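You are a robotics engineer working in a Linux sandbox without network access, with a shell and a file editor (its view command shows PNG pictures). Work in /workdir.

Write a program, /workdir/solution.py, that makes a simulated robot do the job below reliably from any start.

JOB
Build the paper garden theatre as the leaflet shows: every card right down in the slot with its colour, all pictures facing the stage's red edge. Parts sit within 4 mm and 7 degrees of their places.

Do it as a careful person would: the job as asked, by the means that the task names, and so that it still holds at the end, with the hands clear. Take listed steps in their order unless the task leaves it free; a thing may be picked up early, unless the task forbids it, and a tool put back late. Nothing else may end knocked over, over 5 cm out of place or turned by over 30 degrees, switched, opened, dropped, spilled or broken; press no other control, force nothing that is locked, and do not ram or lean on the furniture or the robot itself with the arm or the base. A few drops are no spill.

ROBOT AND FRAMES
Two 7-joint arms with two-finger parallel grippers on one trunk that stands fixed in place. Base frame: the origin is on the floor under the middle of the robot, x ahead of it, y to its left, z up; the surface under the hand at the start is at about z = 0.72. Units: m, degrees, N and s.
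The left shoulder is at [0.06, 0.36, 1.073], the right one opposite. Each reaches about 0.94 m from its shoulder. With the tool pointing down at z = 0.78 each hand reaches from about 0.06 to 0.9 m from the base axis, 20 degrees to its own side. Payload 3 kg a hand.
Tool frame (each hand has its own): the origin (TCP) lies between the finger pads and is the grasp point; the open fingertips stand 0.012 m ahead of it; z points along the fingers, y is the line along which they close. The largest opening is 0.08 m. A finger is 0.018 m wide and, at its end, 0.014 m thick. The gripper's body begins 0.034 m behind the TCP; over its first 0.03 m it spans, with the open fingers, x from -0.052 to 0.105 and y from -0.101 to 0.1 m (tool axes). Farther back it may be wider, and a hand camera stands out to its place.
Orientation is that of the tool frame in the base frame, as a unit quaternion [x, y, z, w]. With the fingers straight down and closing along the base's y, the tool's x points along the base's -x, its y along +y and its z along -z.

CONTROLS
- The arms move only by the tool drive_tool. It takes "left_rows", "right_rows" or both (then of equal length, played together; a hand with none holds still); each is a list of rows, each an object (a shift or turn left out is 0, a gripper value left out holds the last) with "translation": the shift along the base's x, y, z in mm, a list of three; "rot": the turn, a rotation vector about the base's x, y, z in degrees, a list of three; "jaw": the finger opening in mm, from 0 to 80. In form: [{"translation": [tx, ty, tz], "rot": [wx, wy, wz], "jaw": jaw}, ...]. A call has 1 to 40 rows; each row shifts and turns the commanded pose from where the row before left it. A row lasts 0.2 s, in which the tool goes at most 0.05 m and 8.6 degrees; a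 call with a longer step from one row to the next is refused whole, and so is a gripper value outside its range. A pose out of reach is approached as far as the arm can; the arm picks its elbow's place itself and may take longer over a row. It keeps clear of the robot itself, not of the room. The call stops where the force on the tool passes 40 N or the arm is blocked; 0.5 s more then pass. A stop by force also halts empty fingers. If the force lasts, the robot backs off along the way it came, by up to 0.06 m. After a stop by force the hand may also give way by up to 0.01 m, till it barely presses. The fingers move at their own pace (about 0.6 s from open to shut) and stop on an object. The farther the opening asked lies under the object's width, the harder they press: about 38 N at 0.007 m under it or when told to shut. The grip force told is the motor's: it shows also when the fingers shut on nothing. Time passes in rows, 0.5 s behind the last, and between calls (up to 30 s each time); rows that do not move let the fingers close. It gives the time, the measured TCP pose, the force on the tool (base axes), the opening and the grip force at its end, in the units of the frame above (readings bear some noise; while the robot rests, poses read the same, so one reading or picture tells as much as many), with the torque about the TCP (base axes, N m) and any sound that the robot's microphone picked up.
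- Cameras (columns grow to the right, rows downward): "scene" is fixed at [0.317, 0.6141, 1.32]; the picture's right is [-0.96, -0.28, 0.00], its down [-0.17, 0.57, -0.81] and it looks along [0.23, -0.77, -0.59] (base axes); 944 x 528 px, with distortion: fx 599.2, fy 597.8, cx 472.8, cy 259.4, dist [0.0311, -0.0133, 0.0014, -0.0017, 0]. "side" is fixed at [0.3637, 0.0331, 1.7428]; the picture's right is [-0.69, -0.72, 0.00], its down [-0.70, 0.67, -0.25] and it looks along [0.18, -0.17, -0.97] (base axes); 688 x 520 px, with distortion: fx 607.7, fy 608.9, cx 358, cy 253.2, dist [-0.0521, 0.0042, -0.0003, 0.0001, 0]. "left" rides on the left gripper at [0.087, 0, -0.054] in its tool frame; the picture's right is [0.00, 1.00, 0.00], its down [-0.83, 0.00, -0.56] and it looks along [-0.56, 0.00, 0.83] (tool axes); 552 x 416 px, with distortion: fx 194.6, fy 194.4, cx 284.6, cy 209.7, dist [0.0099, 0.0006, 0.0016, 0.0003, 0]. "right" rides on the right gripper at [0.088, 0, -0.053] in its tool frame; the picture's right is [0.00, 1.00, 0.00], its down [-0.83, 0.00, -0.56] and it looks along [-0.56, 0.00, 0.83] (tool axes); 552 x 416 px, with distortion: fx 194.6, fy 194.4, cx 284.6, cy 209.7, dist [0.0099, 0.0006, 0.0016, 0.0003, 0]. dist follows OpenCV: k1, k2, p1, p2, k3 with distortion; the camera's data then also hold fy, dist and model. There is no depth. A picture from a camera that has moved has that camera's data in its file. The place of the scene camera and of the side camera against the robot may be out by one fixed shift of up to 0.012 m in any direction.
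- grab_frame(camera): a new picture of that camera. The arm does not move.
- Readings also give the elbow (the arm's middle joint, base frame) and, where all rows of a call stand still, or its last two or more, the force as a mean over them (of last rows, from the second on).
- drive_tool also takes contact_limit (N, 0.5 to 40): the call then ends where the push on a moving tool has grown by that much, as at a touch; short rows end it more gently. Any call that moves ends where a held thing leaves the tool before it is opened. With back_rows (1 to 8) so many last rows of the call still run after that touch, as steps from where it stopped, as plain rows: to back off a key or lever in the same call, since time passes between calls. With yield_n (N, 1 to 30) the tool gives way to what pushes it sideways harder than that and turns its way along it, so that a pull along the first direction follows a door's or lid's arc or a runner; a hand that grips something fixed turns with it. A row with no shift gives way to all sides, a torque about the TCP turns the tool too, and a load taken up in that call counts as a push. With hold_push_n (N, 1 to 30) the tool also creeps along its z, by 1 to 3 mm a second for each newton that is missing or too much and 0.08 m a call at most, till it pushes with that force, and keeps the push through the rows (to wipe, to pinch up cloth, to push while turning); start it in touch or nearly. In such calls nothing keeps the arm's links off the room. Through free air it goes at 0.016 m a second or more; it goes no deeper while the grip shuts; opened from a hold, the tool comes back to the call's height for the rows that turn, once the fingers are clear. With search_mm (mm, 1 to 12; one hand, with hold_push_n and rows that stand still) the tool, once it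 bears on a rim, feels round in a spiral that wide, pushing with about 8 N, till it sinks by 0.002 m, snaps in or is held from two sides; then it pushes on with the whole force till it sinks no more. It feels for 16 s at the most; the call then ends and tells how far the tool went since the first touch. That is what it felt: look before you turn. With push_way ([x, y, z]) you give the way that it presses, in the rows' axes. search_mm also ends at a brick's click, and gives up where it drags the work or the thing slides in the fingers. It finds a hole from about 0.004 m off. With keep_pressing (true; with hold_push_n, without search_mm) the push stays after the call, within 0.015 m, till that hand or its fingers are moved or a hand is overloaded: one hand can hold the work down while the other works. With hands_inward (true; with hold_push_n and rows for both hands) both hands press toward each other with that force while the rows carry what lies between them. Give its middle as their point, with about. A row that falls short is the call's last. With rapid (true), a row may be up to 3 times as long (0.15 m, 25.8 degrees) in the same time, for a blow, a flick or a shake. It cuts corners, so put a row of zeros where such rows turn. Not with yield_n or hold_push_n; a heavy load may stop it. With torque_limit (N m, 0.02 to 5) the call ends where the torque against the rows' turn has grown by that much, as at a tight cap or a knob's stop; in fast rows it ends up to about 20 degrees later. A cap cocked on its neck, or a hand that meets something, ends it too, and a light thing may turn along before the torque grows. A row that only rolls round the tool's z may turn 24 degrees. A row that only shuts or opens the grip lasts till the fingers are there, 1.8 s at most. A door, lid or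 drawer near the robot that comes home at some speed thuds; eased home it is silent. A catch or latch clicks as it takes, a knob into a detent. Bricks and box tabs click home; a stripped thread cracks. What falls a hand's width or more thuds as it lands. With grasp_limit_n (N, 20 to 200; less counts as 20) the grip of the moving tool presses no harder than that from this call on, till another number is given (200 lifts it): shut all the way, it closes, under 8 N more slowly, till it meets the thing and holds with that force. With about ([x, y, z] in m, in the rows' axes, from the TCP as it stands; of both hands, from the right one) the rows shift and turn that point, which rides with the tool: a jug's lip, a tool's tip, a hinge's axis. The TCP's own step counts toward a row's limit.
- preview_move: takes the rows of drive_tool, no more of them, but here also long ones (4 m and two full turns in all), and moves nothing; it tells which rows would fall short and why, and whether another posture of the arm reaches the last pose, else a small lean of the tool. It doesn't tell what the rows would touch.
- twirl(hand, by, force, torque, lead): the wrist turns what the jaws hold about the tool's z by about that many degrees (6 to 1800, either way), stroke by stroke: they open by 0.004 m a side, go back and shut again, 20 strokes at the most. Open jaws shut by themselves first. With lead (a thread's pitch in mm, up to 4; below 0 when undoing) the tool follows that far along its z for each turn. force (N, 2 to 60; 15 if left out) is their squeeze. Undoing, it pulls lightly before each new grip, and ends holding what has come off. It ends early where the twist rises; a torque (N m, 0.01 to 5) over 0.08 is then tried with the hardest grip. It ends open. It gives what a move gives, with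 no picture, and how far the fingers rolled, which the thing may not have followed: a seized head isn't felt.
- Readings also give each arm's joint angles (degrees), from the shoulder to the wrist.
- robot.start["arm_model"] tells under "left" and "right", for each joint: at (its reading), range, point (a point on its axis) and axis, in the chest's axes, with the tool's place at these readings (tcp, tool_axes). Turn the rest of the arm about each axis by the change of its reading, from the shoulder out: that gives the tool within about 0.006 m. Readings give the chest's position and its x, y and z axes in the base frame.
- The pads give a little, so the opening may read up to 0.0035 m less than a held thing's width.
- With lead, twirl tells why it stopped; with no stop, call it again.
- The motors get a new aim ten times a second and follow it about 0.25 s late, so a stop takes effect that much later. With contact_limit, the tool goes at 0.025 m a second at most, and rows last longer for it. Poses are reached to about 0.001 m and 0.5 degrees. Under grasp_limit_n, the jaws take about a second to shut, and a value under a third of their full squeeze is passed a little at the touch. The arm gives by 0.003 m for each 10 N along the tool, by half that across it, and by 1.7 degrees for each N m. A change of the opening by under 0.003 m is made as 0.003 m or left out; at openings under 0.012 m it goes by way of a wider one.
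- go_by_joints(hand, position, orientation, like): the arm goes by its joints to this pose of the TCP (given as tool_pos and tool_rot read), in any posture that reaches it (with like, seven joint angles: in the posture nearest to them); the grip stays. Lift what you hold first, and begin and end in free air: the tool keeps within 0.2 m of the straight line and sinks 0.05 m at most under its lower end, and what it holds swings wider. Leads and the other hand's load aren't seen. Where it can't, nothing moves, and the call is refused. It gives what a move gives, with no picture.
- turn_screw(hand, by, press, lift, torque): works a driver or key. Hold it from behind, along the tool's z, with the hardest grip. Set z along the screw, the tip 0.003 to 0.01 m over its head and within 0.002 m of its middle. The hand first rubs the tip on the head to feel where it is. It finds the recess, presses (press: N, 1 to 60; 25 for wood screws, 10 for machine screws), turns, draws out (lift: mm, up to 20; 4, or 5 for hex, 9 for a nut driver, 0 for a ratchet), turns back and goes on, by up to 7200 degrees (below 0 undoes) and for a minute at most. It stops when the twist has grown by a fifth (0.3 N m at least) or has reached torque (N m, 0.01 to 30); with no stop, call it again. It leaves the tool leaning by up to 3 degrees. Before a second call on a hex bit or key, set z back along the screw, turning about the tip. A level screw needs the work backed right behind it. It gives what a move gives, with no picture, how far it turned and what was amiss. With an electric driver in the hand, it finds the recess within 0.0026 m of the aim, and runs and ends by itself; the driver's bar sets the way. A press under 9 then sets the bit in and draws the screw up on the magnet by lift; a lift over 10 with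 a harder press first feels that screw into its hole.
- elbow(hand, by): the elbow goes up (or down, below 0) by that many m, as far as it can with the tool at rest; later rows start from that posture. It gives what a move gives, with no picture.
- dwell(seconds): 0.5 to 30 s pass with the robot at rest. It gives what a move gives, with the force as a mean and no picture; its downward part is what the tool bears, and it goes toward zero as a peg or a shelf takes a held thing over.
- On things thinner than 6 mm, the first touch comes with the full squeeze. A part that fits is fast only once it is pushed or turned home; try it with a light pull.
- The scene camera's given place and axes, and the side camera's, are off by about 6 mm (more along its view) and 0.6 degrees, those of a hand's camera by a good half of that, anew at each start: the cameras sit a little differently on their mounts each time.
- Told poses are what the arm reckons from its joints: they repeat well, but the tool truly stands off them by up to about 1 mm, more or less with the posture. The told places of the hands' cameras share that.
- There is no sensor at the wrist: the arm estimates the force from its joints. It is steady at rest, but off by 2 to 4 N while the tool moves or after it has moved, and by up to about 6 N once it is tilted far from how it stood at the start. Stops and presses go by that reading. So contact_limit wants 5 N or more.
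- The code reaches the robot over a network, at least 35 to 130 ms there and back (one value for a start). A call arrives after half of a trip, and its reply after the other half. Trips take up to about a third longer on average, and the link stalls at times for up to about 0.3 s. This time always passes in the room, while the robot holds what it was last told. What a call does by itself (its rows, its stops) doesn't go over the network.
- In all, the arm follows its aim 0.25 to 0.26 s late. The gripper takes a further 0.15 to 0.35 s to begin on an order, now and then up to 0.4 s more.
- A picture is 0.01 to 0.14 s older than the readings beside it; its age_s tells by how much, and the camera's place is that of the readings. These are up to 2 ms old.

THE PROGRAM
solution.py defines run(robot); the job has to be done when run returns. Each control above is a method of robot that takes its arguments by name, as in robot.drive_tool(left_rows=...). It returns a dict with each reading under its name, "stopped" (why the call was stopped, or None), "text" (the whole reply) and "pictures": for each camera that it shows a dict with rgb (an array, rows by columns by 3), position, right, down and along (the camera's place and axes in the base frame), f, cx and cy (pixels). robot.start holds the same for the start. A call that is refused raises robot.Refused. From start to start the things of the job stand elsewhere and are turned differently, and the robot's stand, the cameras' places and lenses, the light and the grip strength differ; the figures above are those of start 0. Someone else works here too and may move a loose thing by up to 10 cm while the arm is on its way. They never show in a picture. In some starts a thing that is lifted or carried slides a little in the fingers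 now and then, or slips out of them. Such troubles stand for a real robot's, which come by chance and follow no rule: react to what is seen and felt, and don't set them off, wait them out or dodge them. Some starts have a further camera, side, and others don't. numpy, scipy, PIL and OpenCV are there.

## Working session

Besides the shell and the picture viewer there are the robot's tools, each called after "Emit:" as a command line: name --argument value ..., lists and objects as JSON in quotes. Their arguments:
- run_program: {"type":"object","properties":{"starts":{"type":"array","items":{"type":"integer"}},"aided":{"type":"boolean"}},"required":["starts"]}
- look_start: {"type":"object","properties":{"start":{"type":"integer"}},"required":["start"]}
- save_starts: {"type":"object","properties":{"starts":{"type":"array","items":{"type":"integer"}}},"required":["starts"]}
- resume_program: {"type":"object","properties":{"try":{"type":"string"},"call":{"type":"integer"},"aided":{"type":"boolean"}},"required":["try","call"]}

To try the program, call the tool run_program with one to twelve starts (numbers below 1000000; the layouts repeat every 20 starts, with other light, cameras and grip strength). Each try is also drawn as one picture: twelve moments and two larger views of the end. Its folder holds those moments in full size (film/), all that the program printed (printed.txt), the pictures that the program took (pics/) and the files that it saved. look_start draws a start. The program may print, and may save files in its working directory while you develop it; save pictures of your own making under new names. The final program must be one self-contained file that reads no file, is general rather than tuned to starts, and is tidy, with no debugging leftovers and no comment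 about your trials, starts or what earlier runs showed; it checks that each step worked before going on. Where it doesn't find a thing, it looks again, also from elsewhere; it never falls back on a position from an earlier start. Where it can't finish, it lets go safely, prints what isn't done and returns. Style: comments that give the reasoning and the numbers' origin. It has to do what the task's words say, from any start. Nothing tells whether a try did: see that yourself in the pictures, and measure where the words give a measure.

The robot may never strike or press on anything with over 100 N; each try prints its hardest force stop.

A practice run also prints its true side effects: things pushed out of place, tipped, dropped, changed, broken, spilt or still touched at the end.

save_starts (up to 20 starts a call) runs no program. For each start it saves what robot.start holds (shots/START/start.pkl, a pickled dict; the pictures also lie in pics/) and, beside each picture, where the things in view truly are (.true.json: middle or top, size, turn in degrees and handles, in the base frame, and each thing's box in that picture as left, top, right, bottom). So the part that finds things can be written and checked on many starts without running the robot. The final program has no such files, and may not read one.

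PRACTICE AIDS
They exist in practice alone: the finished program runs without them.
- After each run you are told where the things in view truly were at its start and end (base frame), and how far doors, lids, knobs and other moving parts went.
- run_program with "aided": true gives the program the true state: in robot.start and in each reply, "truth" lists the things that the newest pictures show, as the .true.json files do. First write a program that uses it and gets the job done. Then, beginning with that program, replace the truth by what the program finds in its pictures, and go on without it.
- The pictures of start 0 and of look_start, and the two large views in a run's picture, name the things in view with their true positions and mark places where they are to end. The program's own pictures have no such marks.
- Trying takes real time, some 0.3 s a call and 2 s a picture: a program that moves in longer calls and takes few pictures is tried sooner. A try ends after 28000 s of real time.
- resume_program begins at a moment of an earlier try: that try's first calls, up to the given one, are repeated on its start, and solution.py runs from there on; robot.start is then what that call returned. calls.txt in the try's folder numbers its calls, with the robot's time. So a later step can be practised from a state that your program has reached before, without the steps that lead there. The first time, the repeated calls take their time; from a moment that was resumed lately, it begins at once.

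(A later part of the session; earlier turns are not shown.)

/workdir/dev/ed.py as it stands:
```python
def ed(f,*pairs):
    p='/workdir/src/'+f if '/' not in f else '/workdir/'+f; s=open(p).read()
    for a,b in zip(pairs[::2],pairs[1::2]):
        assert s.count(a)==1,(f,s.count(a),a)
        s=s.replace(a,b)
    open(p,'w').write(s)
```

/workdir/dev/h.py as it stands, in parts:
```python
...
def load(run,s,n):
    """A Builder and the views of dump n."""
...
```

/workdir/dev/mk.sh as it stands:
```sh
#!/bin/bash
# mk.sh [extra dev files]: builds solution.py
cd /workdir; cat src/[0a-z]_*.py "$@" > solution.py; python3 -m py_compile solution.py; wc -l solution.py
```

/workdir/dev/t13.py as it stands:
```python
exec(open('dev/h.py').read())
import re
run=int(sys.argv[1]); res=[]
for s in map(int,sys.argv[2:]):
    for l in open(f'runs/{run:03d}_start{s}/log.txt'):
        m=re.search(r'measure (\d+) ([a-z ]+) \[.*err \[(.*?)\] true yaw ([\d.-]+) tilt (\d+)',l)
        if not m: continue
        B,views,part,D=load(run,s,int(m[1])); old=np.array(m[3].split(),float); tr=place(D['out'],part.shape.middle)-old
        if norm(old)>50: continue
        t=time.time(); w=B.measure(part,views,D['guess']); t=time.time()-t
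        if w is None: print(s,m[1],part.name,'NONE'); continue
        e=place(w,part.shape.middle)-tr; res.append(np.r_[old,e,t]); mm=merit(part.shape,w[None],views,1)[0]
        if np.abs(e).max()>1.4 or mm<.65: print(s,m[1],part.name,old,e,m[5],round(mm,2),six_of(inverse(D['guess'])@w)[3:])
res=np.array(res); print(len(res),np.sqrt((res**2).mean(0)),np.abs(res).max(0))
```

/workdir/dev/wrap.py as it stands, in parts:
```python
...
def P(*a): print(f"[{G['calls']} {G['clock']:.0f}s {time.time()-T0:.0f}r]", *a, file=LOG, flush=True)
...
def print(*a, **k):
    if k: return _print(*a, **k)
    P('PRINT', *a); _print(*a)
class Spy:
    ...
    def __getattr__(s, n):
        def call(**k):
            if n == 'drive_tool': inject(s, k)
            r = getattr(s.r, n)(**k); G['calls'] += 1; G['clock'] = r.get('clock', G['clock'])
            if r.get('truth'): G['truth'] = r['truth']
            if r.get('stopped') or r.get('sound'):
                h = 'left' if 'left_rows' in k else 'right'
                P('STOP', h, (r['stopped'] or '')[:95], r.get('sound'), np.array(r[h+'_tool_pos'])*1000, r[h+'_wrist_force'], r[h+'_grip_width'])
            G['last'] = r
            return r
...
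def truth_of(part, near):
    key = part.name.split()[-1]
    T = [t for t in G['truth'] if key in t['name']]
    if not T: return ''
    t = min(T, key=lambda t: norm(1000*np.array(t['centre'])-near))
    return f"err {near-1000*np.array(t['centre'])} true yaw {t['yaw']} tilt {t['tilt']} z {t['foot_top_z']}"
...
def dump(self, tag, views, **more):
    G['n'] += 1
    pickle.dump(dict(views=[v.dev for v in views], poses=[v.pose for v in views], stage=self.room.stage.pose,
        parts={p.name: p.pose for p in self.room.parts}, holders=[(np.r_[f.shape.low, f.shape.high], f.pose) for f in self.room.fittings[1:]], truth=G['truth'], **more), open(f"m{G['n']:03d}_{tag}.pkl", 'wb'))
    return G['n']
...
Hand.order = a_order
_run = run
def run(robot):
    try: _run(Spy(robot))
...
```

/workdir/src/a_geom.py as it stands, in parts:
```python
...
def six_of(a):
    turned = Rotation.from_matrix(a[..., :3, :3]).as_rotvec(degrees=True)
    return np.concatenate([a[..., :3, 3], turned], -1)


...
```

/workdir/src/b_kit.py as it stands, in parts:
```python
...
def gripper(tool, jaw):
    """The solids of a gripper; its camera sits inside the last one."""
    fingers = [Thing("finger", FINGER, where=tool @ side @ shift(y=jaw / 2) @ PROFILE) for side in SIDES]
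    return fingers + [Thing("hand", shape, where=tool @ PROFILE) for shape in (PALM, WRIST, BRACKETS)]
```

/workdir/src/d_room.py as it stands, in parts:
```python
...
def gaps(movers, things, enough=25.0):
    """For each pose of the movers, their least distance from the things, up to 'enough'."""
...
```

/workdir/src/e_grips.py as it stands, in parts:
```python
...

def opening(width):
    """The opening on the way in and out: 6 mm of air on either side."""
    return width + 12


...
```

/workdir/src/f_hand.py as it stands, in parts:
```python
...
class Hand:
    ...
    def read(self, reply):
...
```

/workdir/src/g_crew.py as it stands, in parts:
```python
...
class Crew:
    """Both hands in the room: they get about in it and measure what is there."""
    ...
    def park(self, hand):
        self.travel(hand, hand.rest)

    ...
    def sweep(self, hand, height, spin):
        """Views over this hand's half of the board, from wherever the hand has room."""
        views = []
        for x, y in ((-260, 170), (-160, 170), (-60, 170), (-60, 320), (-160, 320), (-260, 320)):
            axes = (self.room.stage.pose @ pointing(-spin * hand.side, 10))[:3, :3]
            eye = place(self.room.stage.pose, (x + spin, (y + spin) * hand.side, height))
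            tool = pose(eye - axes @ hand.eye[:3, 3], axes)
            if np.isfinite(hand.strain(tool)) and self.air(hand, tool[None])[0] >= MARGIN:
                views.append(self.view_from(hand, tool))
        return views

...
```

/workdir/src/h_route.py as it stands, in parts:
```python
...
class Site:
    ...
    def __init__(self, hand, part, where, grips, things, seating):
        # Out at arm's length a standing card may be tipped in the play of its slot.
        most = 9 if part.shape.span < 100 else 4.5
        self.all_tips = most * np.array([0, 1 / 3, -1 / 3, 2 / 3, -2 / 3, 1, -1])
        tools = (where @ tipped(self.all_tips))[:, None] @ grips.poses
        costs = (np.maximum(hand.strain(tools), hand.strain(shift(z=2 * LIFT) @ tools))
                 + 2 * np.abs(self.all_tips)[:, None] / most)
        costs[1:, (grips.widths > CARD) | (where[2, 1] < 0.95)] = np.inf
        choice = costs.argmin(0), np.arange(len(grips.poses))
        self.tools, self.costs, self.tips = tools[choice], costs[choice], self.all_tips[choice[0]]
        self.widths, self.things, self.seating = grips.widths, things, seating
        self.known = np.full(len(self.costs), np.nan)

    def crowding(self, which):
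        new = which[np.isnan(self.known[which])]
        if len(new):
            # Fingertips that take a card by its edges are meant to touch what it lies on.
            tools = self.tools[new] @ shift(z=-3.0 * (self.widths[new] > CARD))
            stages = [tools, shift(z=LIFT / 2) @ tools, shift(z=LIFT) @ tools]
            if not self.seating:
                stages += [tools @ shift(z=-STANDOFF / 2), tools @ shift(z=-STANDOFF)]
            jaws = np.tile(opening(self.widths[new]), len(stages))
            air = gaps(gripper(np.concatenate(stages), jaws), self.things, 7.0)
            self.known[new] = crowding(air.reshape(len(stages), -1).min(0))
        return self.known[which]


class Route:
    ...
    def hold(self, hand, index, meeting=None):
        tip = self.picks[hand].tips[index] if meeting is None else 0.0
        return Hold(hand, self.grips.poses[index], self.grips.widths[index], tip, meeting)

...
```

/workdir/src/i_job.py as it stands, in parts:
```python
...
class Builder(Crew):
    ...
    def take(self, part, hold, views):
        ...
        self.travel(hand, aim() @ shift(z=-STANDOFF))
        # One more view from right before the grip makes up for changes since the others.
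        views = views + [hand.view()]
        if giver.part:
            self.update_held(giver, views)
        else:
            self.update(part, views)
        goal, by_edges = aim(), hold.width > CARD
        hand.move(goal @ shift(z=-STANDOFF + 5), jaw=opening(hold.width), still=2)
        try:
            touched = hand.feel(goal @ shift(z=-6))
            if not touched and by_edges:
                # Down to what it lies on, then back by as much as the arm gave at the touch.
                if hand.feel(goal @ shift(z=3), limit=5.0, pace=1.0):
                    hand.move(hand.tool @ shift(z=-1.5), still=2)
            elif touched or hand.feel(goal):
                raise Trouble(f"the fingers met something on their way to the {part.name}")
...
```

```bash
cd /workdir; python3 - <<'E'
exec(open('dev/ed.py').read())
ed('e_grips.py','''def opening(width):
    """The opening on the way in and out: 6 mm of air on either side."""
    return width + 12
''','''def opening(width, tip=0.0, height=0.0):
    """The opening on the way in and out: 6 mm of air on either side, and room for the
    top of a card that the fingers are to tip."""
    return width + 12 + 2 * height * np.sin(np.radians(np.abs(tip)))
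''')
ed('h_route.py','''        self.widths, self.things, self.seating = grips.widths, things, seating
''','''        self.widths, self.things, self.seating = grips.widths, things, seating
        self.jaws = opening(grips.widths, self.tips, 0 if seating else part.shape.high[1])
''','''            jaws = np.tile(opening(self.widths[new]), len(stages))
            air = gaps(gripper(np.concatenate(stages), jaws), self.things, 7.0)''','''            air = gaps(gripper(np.concatenate(stages), np.tile(self.jaws[new], len(stages))), self.things, 7.0)''')
ed('i_job.py','''jaw=opening(hold.width), still=2)''','''jaw=opening(hold.width, hold.tip, part.shape.high[1]), still=2)''')
ed('g_crew.py','''            views = []
            for spin in (0, 45):
                if any(part.pose is None for group in groups for part in group):
                    for hand in self.hands:
                        views += self.sweep(hand, height, spin)
                        self.park(hand)
''','''            views = []
            for spins in ((0, 45), (-30, 80)):
                if any(part.pose is None for group in groups for part in group):
                    for hand in self.hands:
                        views += [view for spin in spins for view in self.sweep(hand, height, spin)]
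                        self.park(hand)
''')
ed('dev/wrap.py','''_run = run
''','''_travel = Crew.travel
def a_travel(self, hand, goal):
    start = hand.tool
    try: _travel(self, hand, goal)
    except Trouble as t:
        if 'slipped' not in str(t):
            P('  TRAVEL', t, six_of(start), six_of(goal), six_of(hand.tool), G['last'][hand.name+'_joint angles'], hand.force, (G['last'].get('text') or '')[:300].replace('\\n', ' '))
            dump(self, 'travel', [], hand=hand.name, start=start, goal=goal, tools=[h.tool for h in self.hands], jaws=[h.jaw for h in self.hands], held=hand.part and hand.part.name, grip=hand.grip, lasts={p.name: p.last for p in self.room.parts})
        raise
Crew.travel = a_travel
_run = run
''','''    key = part.name.split()[-1]
''','''    key = part.name.split()[-1].replace('sign', 'pedi')
''')
E
python3 dev/t13.py 17 2 | tail -8; python3 - <<'E'
import json,glob
print({t['name'] for f in glob.glob('/workdir/shots/0/pics/*.true.json') for t in (lambda j: j if isinstance(j,list) else j.get('things',[]))(json.load(open(f)))})
E
```

```text
2 68 yellow arch [-0.3  0.7  1.5] [-0.32  0.69  1.47] 0 0.96 [ 0.01 -0.01 -0.  ]
2 70 yellow arch [-0.   0.6  1.5] [-0.01  0.6   1.49] 0 0.98 [ 0.01 -0.02  0.  ]
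2 71 purple arch [-0.4  0.5  1.5] [-0.4  0.5  1.5] 0 1.07 [0.01 0.23 0.  ]
2 72 purple arch [-0.1  0.5  1.6] [-0.14  0.5   1.55] 0 1.07 [-0. -0.  0.]
2 76 pink arch [-0.1  0.6  1.5] [-0.07  0.6   1.47] 0 1.01 [ 0.01 -0.   -0.  ]
2 79 right comb [-0.3 45.6  1. ] [-0.31 45.6   1.  ] 0 1.15 [ 0.   -0.17 -0.  ]
2 80 right comb [-0.3 45.6  1. ] [-0.32 45.6   1.  ] 0 1.14 [ 0. -0. -0.]
53 [0.29 8.88 1.05 0.3  8.88 1.01 0.42] [ 0.8  45.6   2.6   0.79 45.6   1.55  0.95]
{'card gate', 'card comb', 'card bird', 'card tulip', 'card backdrop', 'card toadstool', 'card watering can', 'card daisy', 'card clipped tree', 'card arch', 'card lupin', 'card rose', 'card butterfly'}
```

```bash
cd /workdir; dev/mk.sh dev/wrap.py
```

```text
1745 solution.py
```

Emit:
run_program --starts '[100,101,103,106,114,118]' --aided true

```text
start 100: the program ran to its end; ended at 708 s after 400 calls; force stops 0; side effects: none; picture: runs/018_start100/film.png
truly, at the start (base frame, m): card rose middle [0.465, -0.26, 0.756], turned -90.0 degrees; card tulip middle [0.465, -0.328, 0.757], turned -90.0 degrees; card daisy middle [0.465, -0.396, 0.757], turned -90.0 degrees; card lupin middle [0.465, -0.464, 0.758], turned -90.0 degrees; card toadstool middle [0.54, -0.26, 0.75], turned -90.0 degrees; card bird middle [0.54, -0.328, 0.753], turned -90.0 degrees; card butterfly middle [0.54, -0.396, 0.756], turned -90.0 degrees; card watering can middle [0.54, -0.464, 0.747], turned -90.0 degrees; card clipped tree middle [0.615, -0.26, 0.758], turned -90.0 degrees; card gate middle [0.615, -0.328, 0.749], turned -90.0 degrees; card backdrop middle [0.692, 0.08, 0.782], turned -90.0 degrees; card arch middle [0.518, 0.08, 0.782], turned -90.0 degrees; card arch middle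 [0.634, 0.08, 0.782], turned -90.0 degrees; card arch middle [0.46, 0.08, 0.782], turned -90.0 degrees; card arch middle [0.576, 0.08, 0.782], turned -90.0 degrees; card comb middle [0.58, 0.195, 0.742], turned 0.0 degrees
truly, at the end (base frame, m): card rose middle [0.564, -0.205, 0.753], turned 90.0 degrees; card tulip middle [0.594, -0.157, 0.761], turned -90.0 degrees; card daisy middle [0.595, -0.084, 0.761], turned -90.0 degrees; card lupin middle [0.625, -0.094, 0.762], turned -90.0 degrees; card toadstool middle [0.532, -0.075, 0.754], turned -90.0 degrees; card bird middle [0.655, -0.138, 0.757], turned -90.0 degrees; card butterfly middle [0.625, -0.147, 0.76], turned -90.0 degrees; card watering can middle [0.531, -0.171, 0.751], turned -90.0 degrees; card clipped tree middle [0.655, -0.105, 0.762], turned -90.0 degrees; card gate middle [0.615, -0.328, 0.749], turned -90.0 degrees; card backdrop middle [0.692, 0.08, 0.782], turned -90.0 degrees; card arch middle [0.518, 0.08, 0.782], turned -90.0 degrees; card arch middle [0.634, 0.08, 0.782], turned -90.0 degrees; card arch middle [0.46, 0.08, 0.782], turned -90.0 degrees; card arch middle [0.576, 0.08, 0.782], turned -90.0 degrees; card comb middle [0.58, 0.195, 0.742], turned 0.0 degrees
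the rose slipped out of the right hand; looking again
there is no way to get the rose from where it is into its slot; looking again
there is no way to get the rose from where it is into its slot; looking again
there is no way to get the rose from where it is into its slot; looking again
there is no way to get the rose from where it is into its slot; looking again
there is no way to get the rose from where it is into its slot; looking again
there is no way to get the rose from where it is into its slot; looking again
there is no way to get the rose from where it is into its slot; looking again
Not done: rose, gate, backdrop, green arch, yellow arch, purple arch, pink arch, right comb, left comb, sign

start 101: the program ran to its end; ended at 1084 s after 682 calls; force stops 0; side effects: pt comb0 is still touched; picture: runs/018_start101/film.png
truly, at the start (base frame, m): card rose middle [0.615, -0.16, 0.756], turned -90.0 degrees; card tulip middle [0.615, -0.228, 0.757], turned -90.0 degrees; card daisy middle [0.615, -0.296, 0.757], turned -90.0 degrees; card lupin middle [0.615, -0.364, 0.758], turned -90.0 degrees; card toadstool middle [0.69, -0.16, 0.75], turned -90.0 degrees; card bird middle [0.69, -0.228, 0.753], turned -90.0 degrees; card butterfly middle [0.69, -0.296, 0.756], turned -90.0 degrees; card watering can middle [0.69, -0.364, 0.747], turned -90.0 degrees; card clipped tree middle [0.765, -0.16, 0.758], turned -90.0 degrees; card gate middle [0.765, -0.228, 0.749], turned -90.0 degrees; card backdrop middle [0.842, 0.18, 0.782], turned -90.0 degrees; card arch middle [0.668, 0.18, 0.782], turned -90.0 degrees; card arch middle [0.784, 0.18, 0.782], turned -90.0 degrees; card arch middle [0.61, 0.18, 0.782], turned -90.0 degrees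; card arch middle [0.726, 0.18, 0.782], turned -90.0 degrees; card comb middle [0.73, 0.295, 0.742], turned 0.0 degrees
truly, at the end (base frame, m): card rose middle [0.715, -0.062, 0.76], turned -90.0 degrees; card tulip middle [0.745, -0.057, 0.761], turned -90.0 degrees; card daisy middle [0.745, 0.016, 0.761], turned -90.0 degrees; card lupin middle [0.775, 0.006, 0.762], turned -89.0 degrees; card toadstool middle [0.682, 0.025, 0.754], turned -90.0 degrees; card bird middle [0.805, -0.037, 0.757], turned -90.0 degrees; card butterfly middle [0.775, -0.047, 0.76], turned -90.0 degrees; card watering can middle [0.682, -0.071, 0.751], turned -90.0 degrees; card clipped tree middle [0.805, -0.004, 0.762], turned -90.0 degrees; card gate middle [0.715, -0.021, 0.753], turned -90.0 degrees; card backdrop middle [0.82, -0.02, 0.786], turned -90.0 degrees; card arch middle [0.79, -0.021, 0.786], turned -90.0 degrees; card arch middle [0.762, -0.021, 0.787], turned -90.0 degrees; card arch middle [0.73, -0.021, 0.786], turned -90.0 degrees; card arch middle [0.7, -0.02, 0.786], turned -90.0 degrees; card comb middle [0.758, -0.076, 0.872], turned 0.0 degrees
l)
  File "solution.py", line 1088, in look
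    return [self.view_from(hand, tool) for tool in tools]
            ~~~~~~~~~~~~~~^^^^^^^^^^^^
  File "solution.py", line 1047, in view_from
    self.travel(hand, tool)
    ~~~~~~~~~~~^^^^^^^^^^^^
  File "solution.py", line 1736, in a_travel
    P('  TRAVEL', t, six_of(start), six_of(goal), six_of(hand.tool), G['last'][hand.name+'_joint angles'], hand.force, (G['last'].get('text') or '')[:300].replace('\n', ' '))
                                                                     ~~~~~~~~~^^^^^^^^^^^^^^^^^^^^^^^^^^^
KeyError: 'right_joint angles'

start 103: the program ran to its end; ended at 816 s after 495 calls; force stops 0; side effects: none; picture: runs/018_start103/film.png
truly, at the start (base frame, m): card rose middle [0.615, -0.31, 0.756], turned -90.0 degrees; card tulip middle [0.615, -0.378, 0.757], turned -90.0 degrees; card daisy middle [0.615, -0.446, 0.757], turned -90.0 degrees; card lupin middle [0.615, -0.514, 0.758], turned -90.0 degrees; card toadstool middle [0.69, -0.31, 0.75], turned -90.0 degrees; card bird middle [0.69, -0.378, 0.753], turned -90.0 degrees; card butterfly middle [0.69, -0.446, 0.756], turned -90.0 degrees; card watering can middle [0.69, -0.514, 0.747], turned -90.0 degrees; card clipped tree middle [0.765, -0.31, 0.758], turned -90.0 degrees; card gate middle [0.765, -0.378, 0.749], turned -90.0 degrees; card backdrop middle [0.842, 0.03, 0.782], turned -90.0 degrees; card arch middle [0.668, 0.03, 0.782], turned -90.0 degrees; card arch middle [0.784, 0.03, 0.782], turned -90.0 degrees; card arch middle [0.61, 0.03, 0.782], turned -90.0 degrees; card arch middle [0.726, 0.03, 0.782], turned -90.0 degrees; card comb middle [0.73, 0.145, 0.742], turned 0.0 degrees
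truly, at the end (base frame, m): card rose middle [0.712, -0.221, 0.76], turned -90.0 degrees; card tulip middle [0.742, -0.216, 0.761], turned -90.0 degrees; card daisy middle [0.743, -0.144, 0.761], turned -90.0 degrees; card lupin middle [0.773, -0.153, 0.762], turned -90.0 degrees; card toadstool middle [0.681, -0.134, 0.754], turned -90.0 degrees; card bird middle [0.803, -0.197, 0.757], turned -90.0 degrees; card butterfly middle [0.772, -0.206, 0.76], turned -90.0 degrees; card watering can middle [0.68, -0.229, 0.751], turned -90.0 degrees; card clipped tree middle [0.802, -0.164, 0.762], turned -90.0 degrees; card gate middle [0.712, -0.18, 0.753], turned -90.0 degrees; card backdrop middle [0.657, -0.18, 0.76], turned -86.0 degrees; card arch middle [0.667, 0.022, 0.782], turned -90.0 degrees; card arch middle [0.782, 0.021, 0.782], turned -90.0 degrees; card arch middle [0.608, 0.022, 0.782], turned -90.0 degrees; card arch middle [0.724, 0.021, 0.782], turned -90.0 degrees; card comb middle [0.73, 0.136, 0.742], turned 0.0 degrees
the stage is not where it was; looking again
the backdrop is not where it was; looking again
there is no way to get the backdrop from where it is into its slot; looking again
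there is no way to get the backdrop from where it is into its slot; looking again
there is no way to get the backdrop from where it is into its slot; looking again
there is no way to get the backdrop from where it is into its slot; looking again
there is no way to get the backdrop from where it is into its slot; looking again
there is no way to get the backdrop from where it is into its slot; looking again
Not done: backdrop, green arch, yellow arch, purple arch, pink arch, right comb, left comb, sign

start 106: the program ran to its end; ended at 1277 s after 803 calls; force stops 0; side effects: none; picture: runs/018_start106/film.png
truly, at the start (base frame, m): card rose middle [0.515, -0.31, 0.756], turned -90.0 degrees; card tulip middle [0.515, -0.378, 0.757], turned -90.0 degrees; card daisy middle [0.515, -0.446, 0.757], turned -90.0 degrees; card lupin middle [0.515, -0.514, 0.758], turned -90.0 degrees; card toadstool middle [0.59, -0.31, 0.75], turned -90.0 degrees; card bird middle [0.59, -0.378, 0.753], turned -90.0 degrees; card butterfly middle [0.59, -0.446, 0.756], turned -90.0 degrees; card watering can middle [0.59, -0.514, 0.747], turned -90.0 degrees; card clipped tree middle [0.665, -0.31, 0.758], turned -90.0 degrees; card gate middle [0.665, -0.378, 0.749], turned -90.0 degrees; card backdrop middle [0.742, 0.03, 0.782], turned -90.0 degrees; card arch middle [0.568, 0.03, 0.782], turned -90.0 degrees; card arch middle [0.684, 0.03, 0.782], turned -90.0 degrees; card arch middle [0.51, 0.03, 0.782], turned -90.0 degrees; card arch middle [0.626, 0.03, 0.782], turned -90.0 degrees; card comb middle [0.63, 0.145, 0.742], turned 0.0 degrees
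truly, at the end (base frame, m): card rose middle [0.616, -0.212, 0.76], turned -90.0 degrees; card tulip middle [0.646, -0.207, 0.761], turned -90.0 degrees; card daisy middle [0.645, -0.135, 0.761], turned -90.0 degrees; card lupin middle [0.675, -0.144, 0.762], turned -90.0 degrees; card toadstool middle [0.582, -0.126, 0.754], turned -90.0 degrees; card bird middle [0.706, -0.187, 0.757], turned -90.0 degrees; card butterfly middle [0.676, -0.197, 0.76], turned -90.0 degrees; card watering can middle [0.583, -0.222, 0.751], turned -90.0 degrees; card clipped tree middle [0.705, -0.154, 0.762], turned -90.0 degrees; card gate middle [0.616, -0.171, 0.753], turned -90.0 degrees; card backdrop middle [0.721, -0.17, 0.786], turned -90.0 degrees; card arch middle [0.691, -0.17, 0.786], turned -90.0 degrees; card arch middle [0.661, -0.171, 0.786], turned -90.0 degrees; card arch middle [0.63, -0.171, 0.786], turned -90.0 degrees; card arch middle [0.6, -0.172, 0.786], turned -90.0 degrees; card comb middle [0.661, -0.227, 0.839], turned 1.0 degrees
the tulip sticks; looking again
the left hand doesn't get there; looking again
the left hand doesn't get there; looking again
The theatre is built.

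start 114: the program ran to its end; ended at 1258 s after 773 calls; force stops 0; side effects: none; picture: runs/018_start114/film.png
truly, at the start (base frame, m): card rose middle [0.415, -0.16, 0.756], turned -90.0 degrees; card tulip middle [0.415, -0.228, 0.757], turned -90.0 degrees; card daisy middle [0.415, -0.296, 0.757], turned -90.0 degrees; card lupin middle [0.415, -0.364, 0.758], turned -90.0 degrees; card toadstool middle [0.49, -0.16, 0.75], turned -90.0 degrees; card bird middle [0.49, -0.228, 0.753], turned -90.0 degrees; card butterfly middle [0.49, -0.296, 0.756], turned -90.0 degrees; card watering can middle [0.49, -0.364, 0.747], turned -90.0 degrees; card clipped tree middle [0.565, -0.16, 0.758], turned -90.0 degrees; card gate middle [0.565, -0.228, 0.749], turned -90.0 degrees; card backdrop middle [0.642, 0.18, 0.782], turned -90.0 degrees; card arch middle [0.468, 0.18, 0.782], turned -90.0 degrees; card arch middle [0.584, 0.18, 0.782], turned -90.0 degrees; card arch middle [0.41, 0.18, 0.782], turned -90.0 degrees; card arch middle [0.526, 0.18, 0.782], turned -90.0 degrees; card comb middle [0.53, 0.295, 0.742], turned 0.0 degrees
truly, at the end (base frame, m): card rose middle [0.516, -0.062, 0.76], turned -90.0 degrees; card tulip middle [0.546, -0.057, 0.761], turned -90.0 degrees; card daisy middle [0.546, 0.015, 0.761], turned -90.0 degrees; card lupin middle [0.576, 0.006, 0.762], turned -89.0 degrees; card toadstool middle [0.483, 0.024, 0.754], turned -90.0 degrees; card bird middle [0.606, -0.037, 0.757], turned -90.0 degrees; card butterfly middle [0.576, -0.047, 0.76], turned -90.0 degrees; card watering can middle [0.483, -0.071, 0.751], turned -90.0 degrees; card clipped tree middle [0.606, -0.004, 0.762],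 turned -90.0 degrees; card gate middle [0.516, -0.02, 0.753], turned -90.0 degrees; card backdrop middle [0.621, -0.02, 0.786], turned -90.0 degrees; card arch middle [0.591, -0.02, 0.786], turned -90.0 degrees; card arch middle [0.561, -0.02, 0.786], turned -90.0 degrees; card arch middle [0.531, -0.02, 0.786], turned -90.0 degrees; card arch middle [0.501, -0.021, 0.786], turned -90.0 degrees; card comb middle [0.561, -0.076, 0.839], turned 0.0 degrees
the right hand doesn't get there; looking again
the right hand doesn't get there; looking again
The theatre is built.

start 118: the program ran to its end; ended at 389 s after 217 calls; force stops 0; side effects: none; picture: runs/018_start118/film.png
truly, at the start (base frame, m): card rose middle [0.615, -0.21, 0.756], turned -90.0 degrees; card tulip middle [0.615, -0.278, 0.757], turned -90.0 degrees; card daisy middle [0.615, -0.346, 0.757], turned -90.0 degrees; card lupin middle [0.615, -0.414, 0.758], turned -90.0 degrees; card toadstool middle [0.69, -0.21, 0.75], turned -90.0 degrees; card bird middle [0.69, -0.278, 0.753], turned -90.0 degrees; card butterfly middle [0.69, -0.346, 0.756], turned -90.0 degrees; card watering can middle [0.69, -0.414, 0.747], turned -90.0 degrees; card clipped tree middle [0.765, -0.21, 0.758], turned -90.0 degrees; card gate middle [0.765, -0.278, 0.749], turned -90.0 degrees; card backdrop middle [0.842, 0.13, 0.782], turned -90.0 degrees; card arch middle [0.668, 0.13, 0.782], turned -90.0 degrees; card arch middle [0.784, 0.13, 0.782], turned -90.0 degrees; card arch middle [0.61, 0.13, 0.782], turned -90.0 degrees; card arch middle [0.726, 0.13, 0.782], turned -90.0 degrees; card comb middle [0.73, 0.245, 0.742], turned 0.0 degrees
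truly, at the end (base frame, m): card rose middle [0.615, -0.21, 0.756], turned -90.0 degrees; card tulip middle [0.615, -0.278, 0.757], turned -90.0 degrees; card daisy middle [0.615, -0.346, 0.757], turned -90.0 degrees; card lupin middle [0.615, -0.414, 0.758], turned -90.0 degrees; card toadstool middle [0.69, -0.21, 0.75], turned -90.0 degrees; card bird middle [0.69, -0.298, 0.743], turned 73.0 degrees; card butterfly middle [0.69, -0.346, 0.756], turned -90.0 degrees; card watering can middle [0.69, -0.414, 0.747], turned -90.0 degrees; card clipped tree middle [0.765, -0.21, 0.758], turned -90.0 degrees; card gate middle [0.765, -0.278, 0.749], turned -90.0 degrees; card backdrop middle [0.842, 0.13, 0.782], turned -90.0 degrees; card arch middle [0.668, 0.13, 0.782], turned -90.0 degrees; card arch middle [0.784, 0.13, 0.782], turned -90.0 degrees; card arch middle [0.61, 0.13, 0.782], turned -90.0 degrees; card arch middle [0.726, 0.13, 0.782], turned -90.0 degrees; card comb middle [0.73, 0.245, 0.742], turned 0.0 degrees
the bird doesn't go into its slot; looking again
the bird is not where it was; looking again
there is no way to get the bird from where it is into its slot; looking again
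there is no way to get the bird from where it is into its slot; looking again
there is no way to get the bird from where it is into its slot; looking again
there is no way to get the bird from where it is into its slot; looking again
there is no way to get the bird from where it is into its slot; looking again
there is no way to get the bird from where it is into its slot; looking again
Not done: bird, tree, butterfly, lupin, tulip, daisy, watering can, toadstool, rose, gate, backdrop, green arch, yellow arch, purple arch, pink arch, right comb, left comb, sign
```

```bash
cd /workdir; sed -i "s/G\['last'\]\[hand.name+'_joint angles'\], hand.force, (G/G['joints'].get(hand.name), hand.force, (G/; s/            G\['last'\] = r$/            G['last'] = r; G.setdefault('joints', {}).update({h: r[h+'_joint angles'] for h in ('left', 'right') if h+'_joint angles' in r})/" dev/wrap.py; python3 dev/dig.py 18; grep -h TRAVEL runs/018*/log.txt | cut -c1-560
```

```text
== 8_start100
  END 551 MB 229 cpu Rr3 took @379STOP:slip @379<rose slipped out of right hand> m43:84 @399<there is no way to get rose> @399<there is no way to get rose> @399<there is no way to get rose> @399<there is no way to get ros
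== 8_start101
  File "solution.py", line 1733, in a_travel
    try: _travel(self, hand, goal)
         ~~~~~~~^^^^^^^^^^^^^^^^^^
  File "solution.py", line 1027, in travel
    for path in self.way(hand, goal):
                ~~~~~~~~^^^^^^^^^^^^
  File "solution.py", line 1021, in way
    raise Trouble(f"the {hand.name} hand has no free way")
<run_path>.Trouble: the right hand has no free way

During handling of the above exception, another exception occurred:

Traceback (most recent call last):
  File "solution.py", line 1742, in run
    try: _run(Spy(robot))
         ~~~~^^^^^^^^^^^^
  File "solution.py", line 1648, in run
    builder.build()
    ~~~~~~~~~~~~~^^
  File "solution.py", line 1638, in build
    self.install(part)
    ~~~~~~~~~~~~^^^^^^
  File "solution.py", line 1689, in g
    out = f(self, *a, **k); after(self, out, *a, **k); return out
  File "solution.py", line 1610, in install
    self.seat(hand, route.tip)
    ~~~~~~~~~^^^^^^^^^^^^^^^^^
  File "solution.py", line 1559, in seat
    self.correct_grip(hand)
    ~~~~~~~~~~~~~~~~~^^^^^^
  File "solution.py", line 1524, in correct_grip
    views = self.look(hand.other, part, part.pose, hand.other.tool)
  File "solution.py", line 1088, in look
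    return [self.view_from(hand, tool) for tool in tools]
            ~~~~~~~~~~~~~~^^^^^^^^^^^^
  File "solution.py", line 1047, in view_from
    self.travel(hand, tool)
    ~~~~~~~~~~~^^^^^^^^^^^^
  File "solution.py", line 1736, in a_travel
    P('  TRAVEL', t, six_of(start), six_of(goal), six_of(hand.tool), G['last'][hand.name+'_joint angles'], hand.force, (G['last'].get('text') or '')[:
                                                                     ~~~~~~~~~^^^^^^^^^^^^^^^^^^^^^^^^^^^
KeyError: 'right_joint angles'

  END 556 MB 188 cpu Rl3 took s10
== 8_start103
  END 572 MB 192 cpu Rr3 took noreg @460<stage is not where it was> s7 Rr3 m52N:48 @475<backdrop is not where it was> t55 @491<there is no way to get backdrop> @491<there is no way to get backdrop> @491<there is no way to
== 8_start106
  HOME tulip : Rr3 s0 @268<tulip sticks> Rr3 took s0
  HOME right comb : Rr3 took s8 @657<left hand doesn't get there> s12 Rr3 Rr3 took s9 @701<left hand doesn't get there> s1 Rr3 took s0
  HOME left comb : Rl3 m83:417 Rl3 m84:417 took s1 m86:112
  END 586 MB 204 cpu @803<The theatre is built.>
== 8_start114
  HOME right comb : Rl3 took s10 @639<right hand doesn't get there> s11 Rl3 Rl3 took s9 @673<right hand doesn't get there> s-0 Rl3 took s1
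  HOME left comb : Rl3 m81:416 m82:416 took s0 m84:112
  END 545 MB 182 cpu @773<The theatre is built.>
== 8_start118
  END 480 MB 156 cpu Rr3 took s28 s16 s15 s15 s15 s24 s16 s25 s27 s27 @188<bird doesn't go into its slot> s26 Rr3 m12N:38 @199<bird is not where it was> t93 @216<there is no way to get bird> @216<there is no way to get bi
    P('  TRAVEL', t, six_of(start), six_of(goal), six_of(hand.tool), G['last'][hand.name+'_joint angles'], hand.force, (G['last'].get('text') or '')[:300].replace('\n', ' '))
[655 1021s 1520r]   TRAVEL the left hand doesn't get there [703.7 -25.7 987.6 166.6 -44.5  29.6] [ 591.2 -106.4  991.    81.   140.4  -14.3] [606.9 -95.1 990.  104.9 121.9  -7.2] [12.5, 27.8, 29.3, 102.7, -12.3, 34.2, -35.5] [0.9 0.4 1. ] clock: 1021.3 left_tool_pos: [0.6069, -0.0951, 0.99] left_tool_rot: [0.643, 0.747, -0.044, 0.165] left_wrist_force: [0.9, 0.4, 1.0] left_wrist_torque: [0.01, 0.04, -0.23] left_grip_width: 0.0149 left_gripper_force: 0.1 left_joint angles: [12.5, 27.8, 29.3, 102.7, -12.3, 34.2, -35.5] left_elbow: [0.2
[699 1100s 1610r]   TRAVEL the left hand doesn't get there [703.8 -25.4 987.5 166.5 -44.5  29.6] [ 591.2 -107.5  990.6   81.   140.4  -14.3] [ 601.1 -100.2  990.4   97.3  128.4   -9.5] [33.6, 24.5, 6.7, 103.3, 5.5, 33.6, -39.1] [ 1.  -0.9  1.9] clock: 1099.5 left_tool_pos: [0.6011, -0.1002, 0.9904] left_tool_rot: [0.595, 0.785, -0.058, 0.162] left_wrist_force: [1.0, -0.9, 1.9] left_wrist_torque: [0.03, 0.18, -0.11] left_grip_width: 0.0149 left_gripper_force: 0.0 left_joint angles: [33.6, 24.5, 6.7, 103.3, 5.5, 33.6, -39.1] left_elbow: [0.2
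[638 1032s 1489r]   TRAVEL the right hand doesn't get there [ 475.1 -231.3  990.6   -0.3  160.1    0. ] [475.3  76.8 990.6   0.  160.    0. ] [ 475.2 -231.4 1014.3   -0.3  160.1    0.2] [-0.6, -23.8, 20.4, 157.8, 3.7, 25.7, 16.3] [-1.3 -0.7 -0.9] clock: 1031.8 left_tool_pos: [0.5476, -0.0767, 0.8834] left_tool_rot: [-0.003, 0.997, 0.0, -0.083] left_wrist_force: [0.2, -0.3, 0.4] left_wrist_torque: [-0.07, 0.02, 0.09] left_grip_width: 0.003 left_gripper_force: 33.3 left_joint angles: [26.2, 35.9, 16.7, 95.9, -4.2, 56.7, 43.3] left_elbow: [0.27
[672 1090s 1556r]   TRAVEL the right hand doesn't get there [ 475.2 -230.2  990.9    0.2  160.     0.3] [475.8  77.  990.9   0.  160.    0. ] [ 475.5 -231.  1015.9    0.2  160.1    0.3] [0.3, -23.7, 19.4, 157.6, 2.9, 26.0, 17.1] [-0.6 -1.3 -0.7] clock: 1089.5 left_tool_pos: [0.5481, -0.0763, 0.8827] left_tool_rot: [-0.003, 0.996, 0.0, -0.09] left_wrist_force: [-1.3, -1.0, -0.9] left_wrist_torque: [0.14, -0.2, -0.03] left_grip_width: 0.003 left_gripper_force: 33.7 left_joint angles: [26.3, 36.3, 16.4, 95.2, -3.4, 57.7, 42.7] left_elbow: [0.2
```

```bash
cd /workdir; for s in 106 114 101; do echo == $s; grep -A60 "route right comb" runs/018_start$s/log.txt | grep -E "sink|took|register|HOME pink|route" | head -12 | cut -c1-190; grep "measure.*\(arch\|backdrop\)" runs/018_start$s/log.txt | grep -v "0.726, 0.839" | cut -d' ' -f6- | cut -c1-150; done
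```

```text
== 106
[619 960s 1451r] route right comb right(13,25) z[ 0.2 -1.   0. ] w3 t0 T0
[634 988s 1472r]   took right comb jaw 2.9 [-0.   0.  -0.3 -0.   0.2  0. ] [46.5, 59.9, -6.6, 71.4, -1.2, 42.0, 43.9] err [ 1.2 -0.7  0. ] true yaw 1.0 tilt 0 z [0.752, 0.784]
[637 993s 1480r]   register 73 True [660.65, -171.49, 743.86, 0.07, 0.26, 0.33] e0.51
[642 1000s 1490r]   sink 8.3 [ 0.9 -0.4] [-0.2, 2.3, -1.2] err [ 1.4 -0.9 -0.2] true yaw 1.0 tilt 2 z [0.83, 0.868]
[661 1035s 1537r]   sink 12.6 [-0.1  0.6] [0.3, 1.2, -0.9] err [ 1.5 -0.9  0. ] true yaw 1.0 tilt 1 z [0.737, 0.773]
[663 1038s 1543r] route right comb right(-45,25) z[ 0. -1.  0.] w3 t0 T0
[669 1048s 1551r] route right comb right(13,25) z[ 0.2 -1.   0. ] w3 t0 T0
[678 1065s 1563r]   took right comb jaw 2.9 [-0.4 -0.  -0.1 -0.  -0.  -0. ] [44.5, 59.6, -3.8, 71.8, -5.0, 41.6, 46.3] err [ 1.2 -1.   0.9] true yaw 0.0 tilt 0 z [0.751, 0.783]
[681 1071s 1571r]   register 77 True [660.73, -171.64, 743.87, 0.07, 0.25, 0.3] e0.48
[686 1078s 1581r]   sink 9.0 [0.1 0.5] [1.2, -0.8, -0.8] err [ 0.6 -0.4  0.4] true yaw 1.0 tilt 2 z [0.831, 0.868]
[706 1115s 1630r]   sink 1.4 [0.2 0. ] [-0.1, 0.7, 0.1] err [ 1.2 -0.8  0.1] true yaw 1.0 tilt 2 z [0.726, 0.762]
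[708 1118s 1634r] route right comb right(13,25) z[ 0.2 -1.   0. ] w3 t0 T0
measure 54 backdrop [-0.1 -0.2  0.3  0.  -0.  -0. ] e0.68 c0.62 v0.81 [0.86, 0.96] err [-0.8 -0.6  0.9] true yaw -90.0 tilt 0 z [0.73, 0.843]
measure 58 green arch [-1.1 -1.   0.1  0.  -0.   0. ] e0.73 c0.53 v0.83 [0.92, 0.81] err [-0.7 -0.2  0.6] true yaw -90.0 tilt 0 z [0.73, 0.843]
measure 62 yellow arch [ 0.1 -0.5  0.8  0.  -0.   0. ] e0.74 c0.50 v0.84 [0.91, 0.81] err [-1.2 -0.3  1. ] true yaw -90.0 tilt 0 z [0.73, 0.843]
measure 66 purple arch [-0.6 -0.1  0.   2.7 -0.   0. ] e0.72 c0.48 v0.86 [0.94, 0.72] err [-0.1 -0.   0.2] true yaw -90.0 tilt 3 z [0.73, 0.843]
measure 70 pink arch [-0.4 -0.6  0.4 -0.   0.   0. ] e0.72 c0.31 v0.84 [0.79, 0.82] err [-0.8 -0.3  0.8] true yaw -90.0 tilt 0 z [0.73, 0.843]
== 114
[608 984s 1436r] route right comb left(-13,25) z[-0.2 -1.   0. ] w3 t0 T0
[623 1011s 1456r]   took right comb jaw 3.0 [ 0.   0.  -1.2 -0.  -0.5  0. ] [2.8, 23.7, 4.5, 136.4, -1.3, 29.5, 8.6] err [ 1.4 -0.4 -0.2] true yaw 0.0 tilt 0 z [0.752, 0.784]
[626 1016s 1464r]   register 71 True [561.11, -21.05, 743.72, -0.02, 0.12, 0.28] e0.57
[631 1023s 1477r]   sink 10.0 [ 0.6 -0.3] [-0.1, -0.6, 1.8] err [ 1.4 -0.3  0.4] true yaw 0.0 tilt 0 z [0.834, 0.866]
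[643 1043s 1503r]   sink 11.5 [ 0.4 -0.6] [-0.4, -0.2, 0.6] err [ 1.3 -0.3 -0.1] true yaw 0.0 tilt 0 z [0.738, 0.77]
[645 1046s 1507r] route right comb left(45,22) z[ 0. -1.  0.] w3 t0 T0
[649 1052s 1513r] route right comb left(-13,25) z[-0.2 -1.   0. ] w3 t0 T0
[658 1070s 1528r]   took right comb jaw 3.0 [-0.3  0.  -0.3  0.   0.2  0. ] [0.7, 24.1, 6.4, 136.0, -2.3, 30.3, 9.2] err [ 1.1  0.  -0.4] true yaw 0.0 tilt 0 z [0.752, 0.784]
[661 1075s 1535r]   register 75 True [561.33, -20.78, 743.88, -0.02, 0.12, 0.22] e0.56
[666 1083s 1544r]   sink 9.7 [ 1.3 -0.6] [-0.7, -0.2, 1.6] err [ 1.1 -0.4  0.2] true yaw 0.0 tilt 0 z [0.834, 0.866]
[678 1102s 1573r]   sink -0.2 [ 0.5 -0.4] [-2.1, 0.0, 10.6] err [1.2 0.2 0. ] true yaw 0.0 tilt 0 z [0.726, 0.758]
[680 1105s 1577r] route right comb left(-13,25) z[-0.2 -1.   0. ] w3 t0 T0
measure 52 backdrop [-0.1  0.1  0.8  0.  -0.   0. ] e0.64 c0.61 v0.81 [0.85, 0.89] err [-0.7  0.1  1.1] true yaw -90.0 tilt 0 z [0.73, 0.843]
measure 56 green arch [ 0.4 -0.3  0.2  0.  -0.   0. ] e0.67 c0.60 v0.81 [0.91, 0.81] err [ 0.  -0.3  1. ] true yaw -90.0 tilt 0 z [0.73, 0.843]
measure 60 yellow arch [ 0.  -0.5  0.   2.7 -0.   0. ] e0.70 c0.47 v0.83 [0.89, 0.72] err [-0.4  0.  -0.1] true yaw -90.0 tilt 3 z [0.73, 0.843]
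measure 64 purple arch [ 0.6 -0.1  0.   2.7  0.   0. ] e0.68 c0.42 v0.86 [0.84, 0.71] err [-0.5 -0.7  0.1] true yaw -90.0 tilt 3 z [0.73, 0.843]
measure 68 pink arch [ 0.3 -0.7 -0.3 -0.  -0.   0. ] e0.73 c0.34 v0.82 [0.8, 0.85] err [ 0.4 -0.2  1. ] true yaw -90.0 tilt 0 z [0.73, 0.843]
== 101
[651 1032s 1516r] route right comb left(-45,28) z[ 0. -1.  0.] w3 t0 T0
[667 1060s 1534r]   took right comb jaw 2.3 [ 0.4 -0.   0.   0.  -0.4  0. ] [-132.3, -52.4, 135.3, 105.0, 51.4, 45.2, -24.5] err [0.2 0.2 1.1] true yaw 0.0 tilt 0 z [0.751, 0.783]
[671 1066s 1542r]   register 71 True [759.26, -20.63, 743.83, 0.04, 0.19, 0.11] e0.54
[676 1073s 1550r]   sink 10.1 [ 0.8 -0.5] [2.4, 0.0, 2.0] err [ 0.7 -0.4  0.8] true yaw 0.0 tilt 0 z [0.833, 0.866]
    self.seat(hand, route.tip)
measure 52 backdrop [-0.6 -2.4  0.3  0.   0.   0. ] e0.69 c0.58 v0.80 [1.01, 0.75] err [-0.4 -0.  -1. ] true yaw -90.0 tilt 0 z [0.73, 0.843]
measure 56 green arch [-0.1 -1.5  3.3  0.  -0.   0. ] e0.72 c0.57 v0.77 [0.9, 0.93] err [-1.4  0.3 -1. ] true yaw -90.0 tilt 3 z [0.73, 0.843]
measure 60 yellow arch [-0.3 -1.1  3.6 -2.   0.   0. ] e0.69 c0.46 v0.78 [0.85, 0.76] err [-1.7 -0.3  0.4] true yaw -90.0 tilt 0 z [0.73, 0.843]
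measure 64 purple arch [ 0.3 -0.1  0.6 -0.  -0.   0. ] e0.68 c0.49 v0.83 [0.89, 0.73] err [-0.6 -0.   1.6] true yaw -90.0 tilt 0 z [0.73, 0.843]
measure 68 pink arch [-0.7 -0.6  0.3 -0.  -0.   0. ] e0.73 c0.35 v0.82 [0.81, 0.85] err [-0.4  0.   1.1] true yaw -90.0 tilt 0 z [0.73, 0.843]
```

```bash
cd /workdir; grep -A22 "route bird" runs/018_start118/log.txt | grep -v STOP | head -12 | cut -c1-220;  grep -A12 "route backdrop" runs/018_start103/log.txt | head -11 | cut -c1-220; grep -B1 -A7 "route tulip" runs/018_start106/log.txt | head -9 | cut -c1-200
```

```text
[134 248s 428r] route bird right(0,43) z[ 0. -1.  0.] w3 t0 T0
[140 256s 434r]   measure 9 bird [-0.2 -1.1  0.8  0.   1.2  0. ] e0.60 c0.50 v0.89 [0.89, 0.68] err [0.4 0.4 1.3] true yaw -90.0 tilt 0 z [0.726, 0.781]
[142 259s 437r]   measure 10 bird [-0.  0. -0. -0.  0.  0.] e0.60 c0.49 v0.89 [0.89, 0.67, 0.09] err [0.4 0.4 1.4] true yaw -90.0 tilt 0 z [0.726, 0.781]
[149 273s 455r]   lift [ 0.1  0.3 -0.2] [-3.  -0.3 -0.3]
[149 273s 455r]   took bird jaw 3.2 [-0.6  0.  -0.3  0.   0.   0. ] [-10.1, 40.3, 18.2, 106.0, -19.5, 37.1, -70.1] err [ 0.9 -0.2  0.7] true yaw -90.0 tilt 0 z [0.752, 0.807]
[153 278s 465r]   register 11 True [760.38, -69.6, 744.39, 0.02, 0.02, 0.04] e0.81
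[154 280s 468r]   sink 28.4 [ 0.  -0.6] [-1.4, 0.5, -0.6] err [ 0.4  1.  17.2] true yaw -90.0 tilt 3 z [0.742, 0.798]
[159 285s 481r]   sink 16.1 [ 0.3 -0.2] [-0.5, 0.1, -0.3] err [ 0.7  0.4 16.9] true yaw -90.0 tilt 1 z [0.73, 0.785]
[164 290s 494r]   sink 15.8 [ 0.4 -0.6] [-1.6, 0.0, 1.1] err [ 0.6  0.  17.6] true yaw -90.0 tilt 1 z [0.73, 0.785]
[169 296s 509r]   sink 15.8 [ 0.4 -0.5] [-2.6, -0.8, -1.5] err [ 1.   0.  17.6] true yaw -90.0 tilt 1 z [0.73, 0.785]
[174 301s 525r]   sink 15.8 [0.5 0.1] [-1.0, -1.3, -0.4] err [ 0.9 -0.9 16.6] true yaw -90.0 tilt 2 z [0.73, 0.786]
[176 304s 531r]   sink 24.7 [-0.4 -3. ] [-0.9, -0.4, 0.2] err [-0.   0.1 16.5] true yaw -90.0 tilt 1 z [0.739, 0.794]
[439 692s 1121r] route backdrop right(53,106) z[-0.5 -0.9  0. ] w3 t4 T0
[447 707s 1133r]   measure 49 backdrop [-1.1 -0.5 -2.3 -0.  -0.4 -0. ] e0.75 c0.43 v0.82 [0.85, 0.88] err [-0.5  1.8 -1.4] true yaw -90.0 tilt 0 z [0.726, 0.839]
[449 710s 1136r]   measure 50 backdrop [-0. -0. -0.  0. -0.  0.] e0.75 c0.42 v0.82 [0.85, 0.88, 0.37] err [-0.5  1.8 -1.5] true yaw -90.0 tilt 0 z [0.726, 0.839]
[456 724s 1167r]   lift [ 8.9  6.3 -0.8] [-0.5  2.5 -1.3]
[456 724s 1167r]   took backdrop jaw 3.1 [-0.1  0.  -0.7  0.  -0.3  0. ] [5.3, 74.4, 32.6, 42.2, -2.3, 55.2, -78.0] err [0.1 7.2 3.8] true yaw -90.0 tilt 7 z [0.745, 0.871]
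[460 730s 1183r]   register 51 False [760.11, -168.79, 742.81, 0.05, 0.1, 0.32] e-0.08
[460 730s 1183r] PRINT the stage is not where it was; looking again
[466 739s 1210r] STOP right stopped in row 3 (right hand): the force on the tool changed by as much as was asked; the comma None [ 610.3 -223.9  840.5] [-0.9, 3.5, -0.1] 0.0031
[466 739s 1210r]   sink 7.8 [-0.2 -0.7] [-0.9, 3.5, -0.1] err [0.4 6.8 2.6] true yaw -90.0 tilt 5 z [0.725, 0.85]
[468 742s 1216r] route backdrop right(0,88) z[ 0. -1.  0.] w3 t0 T0
[475 753s 1225r]   measure 52 backdrop NONE e0.07 c0.07 v1.00 [0.18, 0.01] err [-47.6   9.8  30.6] true yaw -86.0 tilt 55 z [0.726, 0.794]
[249 409s 643r] HOME lupin
[249 409s 644r] route tulip right(-3,55) z[ 0. -1.  0.] w3 t0 T0
[255 417s 650r]   measure 25 tulip [-0.3 -0.3 -0.7  0.   0.5  0. ] e0.62 c0.48 v0.93 [0.66, 0.89] err [-0.3 -0.3  0.1] true yaw -90.0 tilt 0 z [0.726, 0.787]
[257 419s 652r]   measure 26 tulip [-0. -0.  0. -0.  0.  0.] e0.61 c0.49 v0.93 [0.67, 0.89, 0.14] err [-0.3 -0.3  0.1] true yaw -90.0 tilt 0 z [0.726, 0.787]
[266 437s 680r]   sink 0.7 [-0.3  0.4] [4.5, 0.1, 2.7] err [-0.7  0.1  0.8] true yaw -90.0 tilt 0 z [0.727, 0.788]
[268 440s 685r]   lift [-0.5 -0.2  4.2] [-0.5  0.8 -1. ]
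[268 440s 685r] PRINT the tulip sticks; looking again
[268 440s 685r] route tulip right(-3,55) z[ 0. -1.  0.] w3 t0 T0
[274 446s 690r]   measure 27 tulip [ 0.7 -0.8 -0.2 -0.2 -0.   0.1] e0.60 c0.48 v0.93 [0.62, 0.89] err [-0.4 -0.5 -0. ] true yaw -90.0 tilt 0 z [0.726, 0.787]
```

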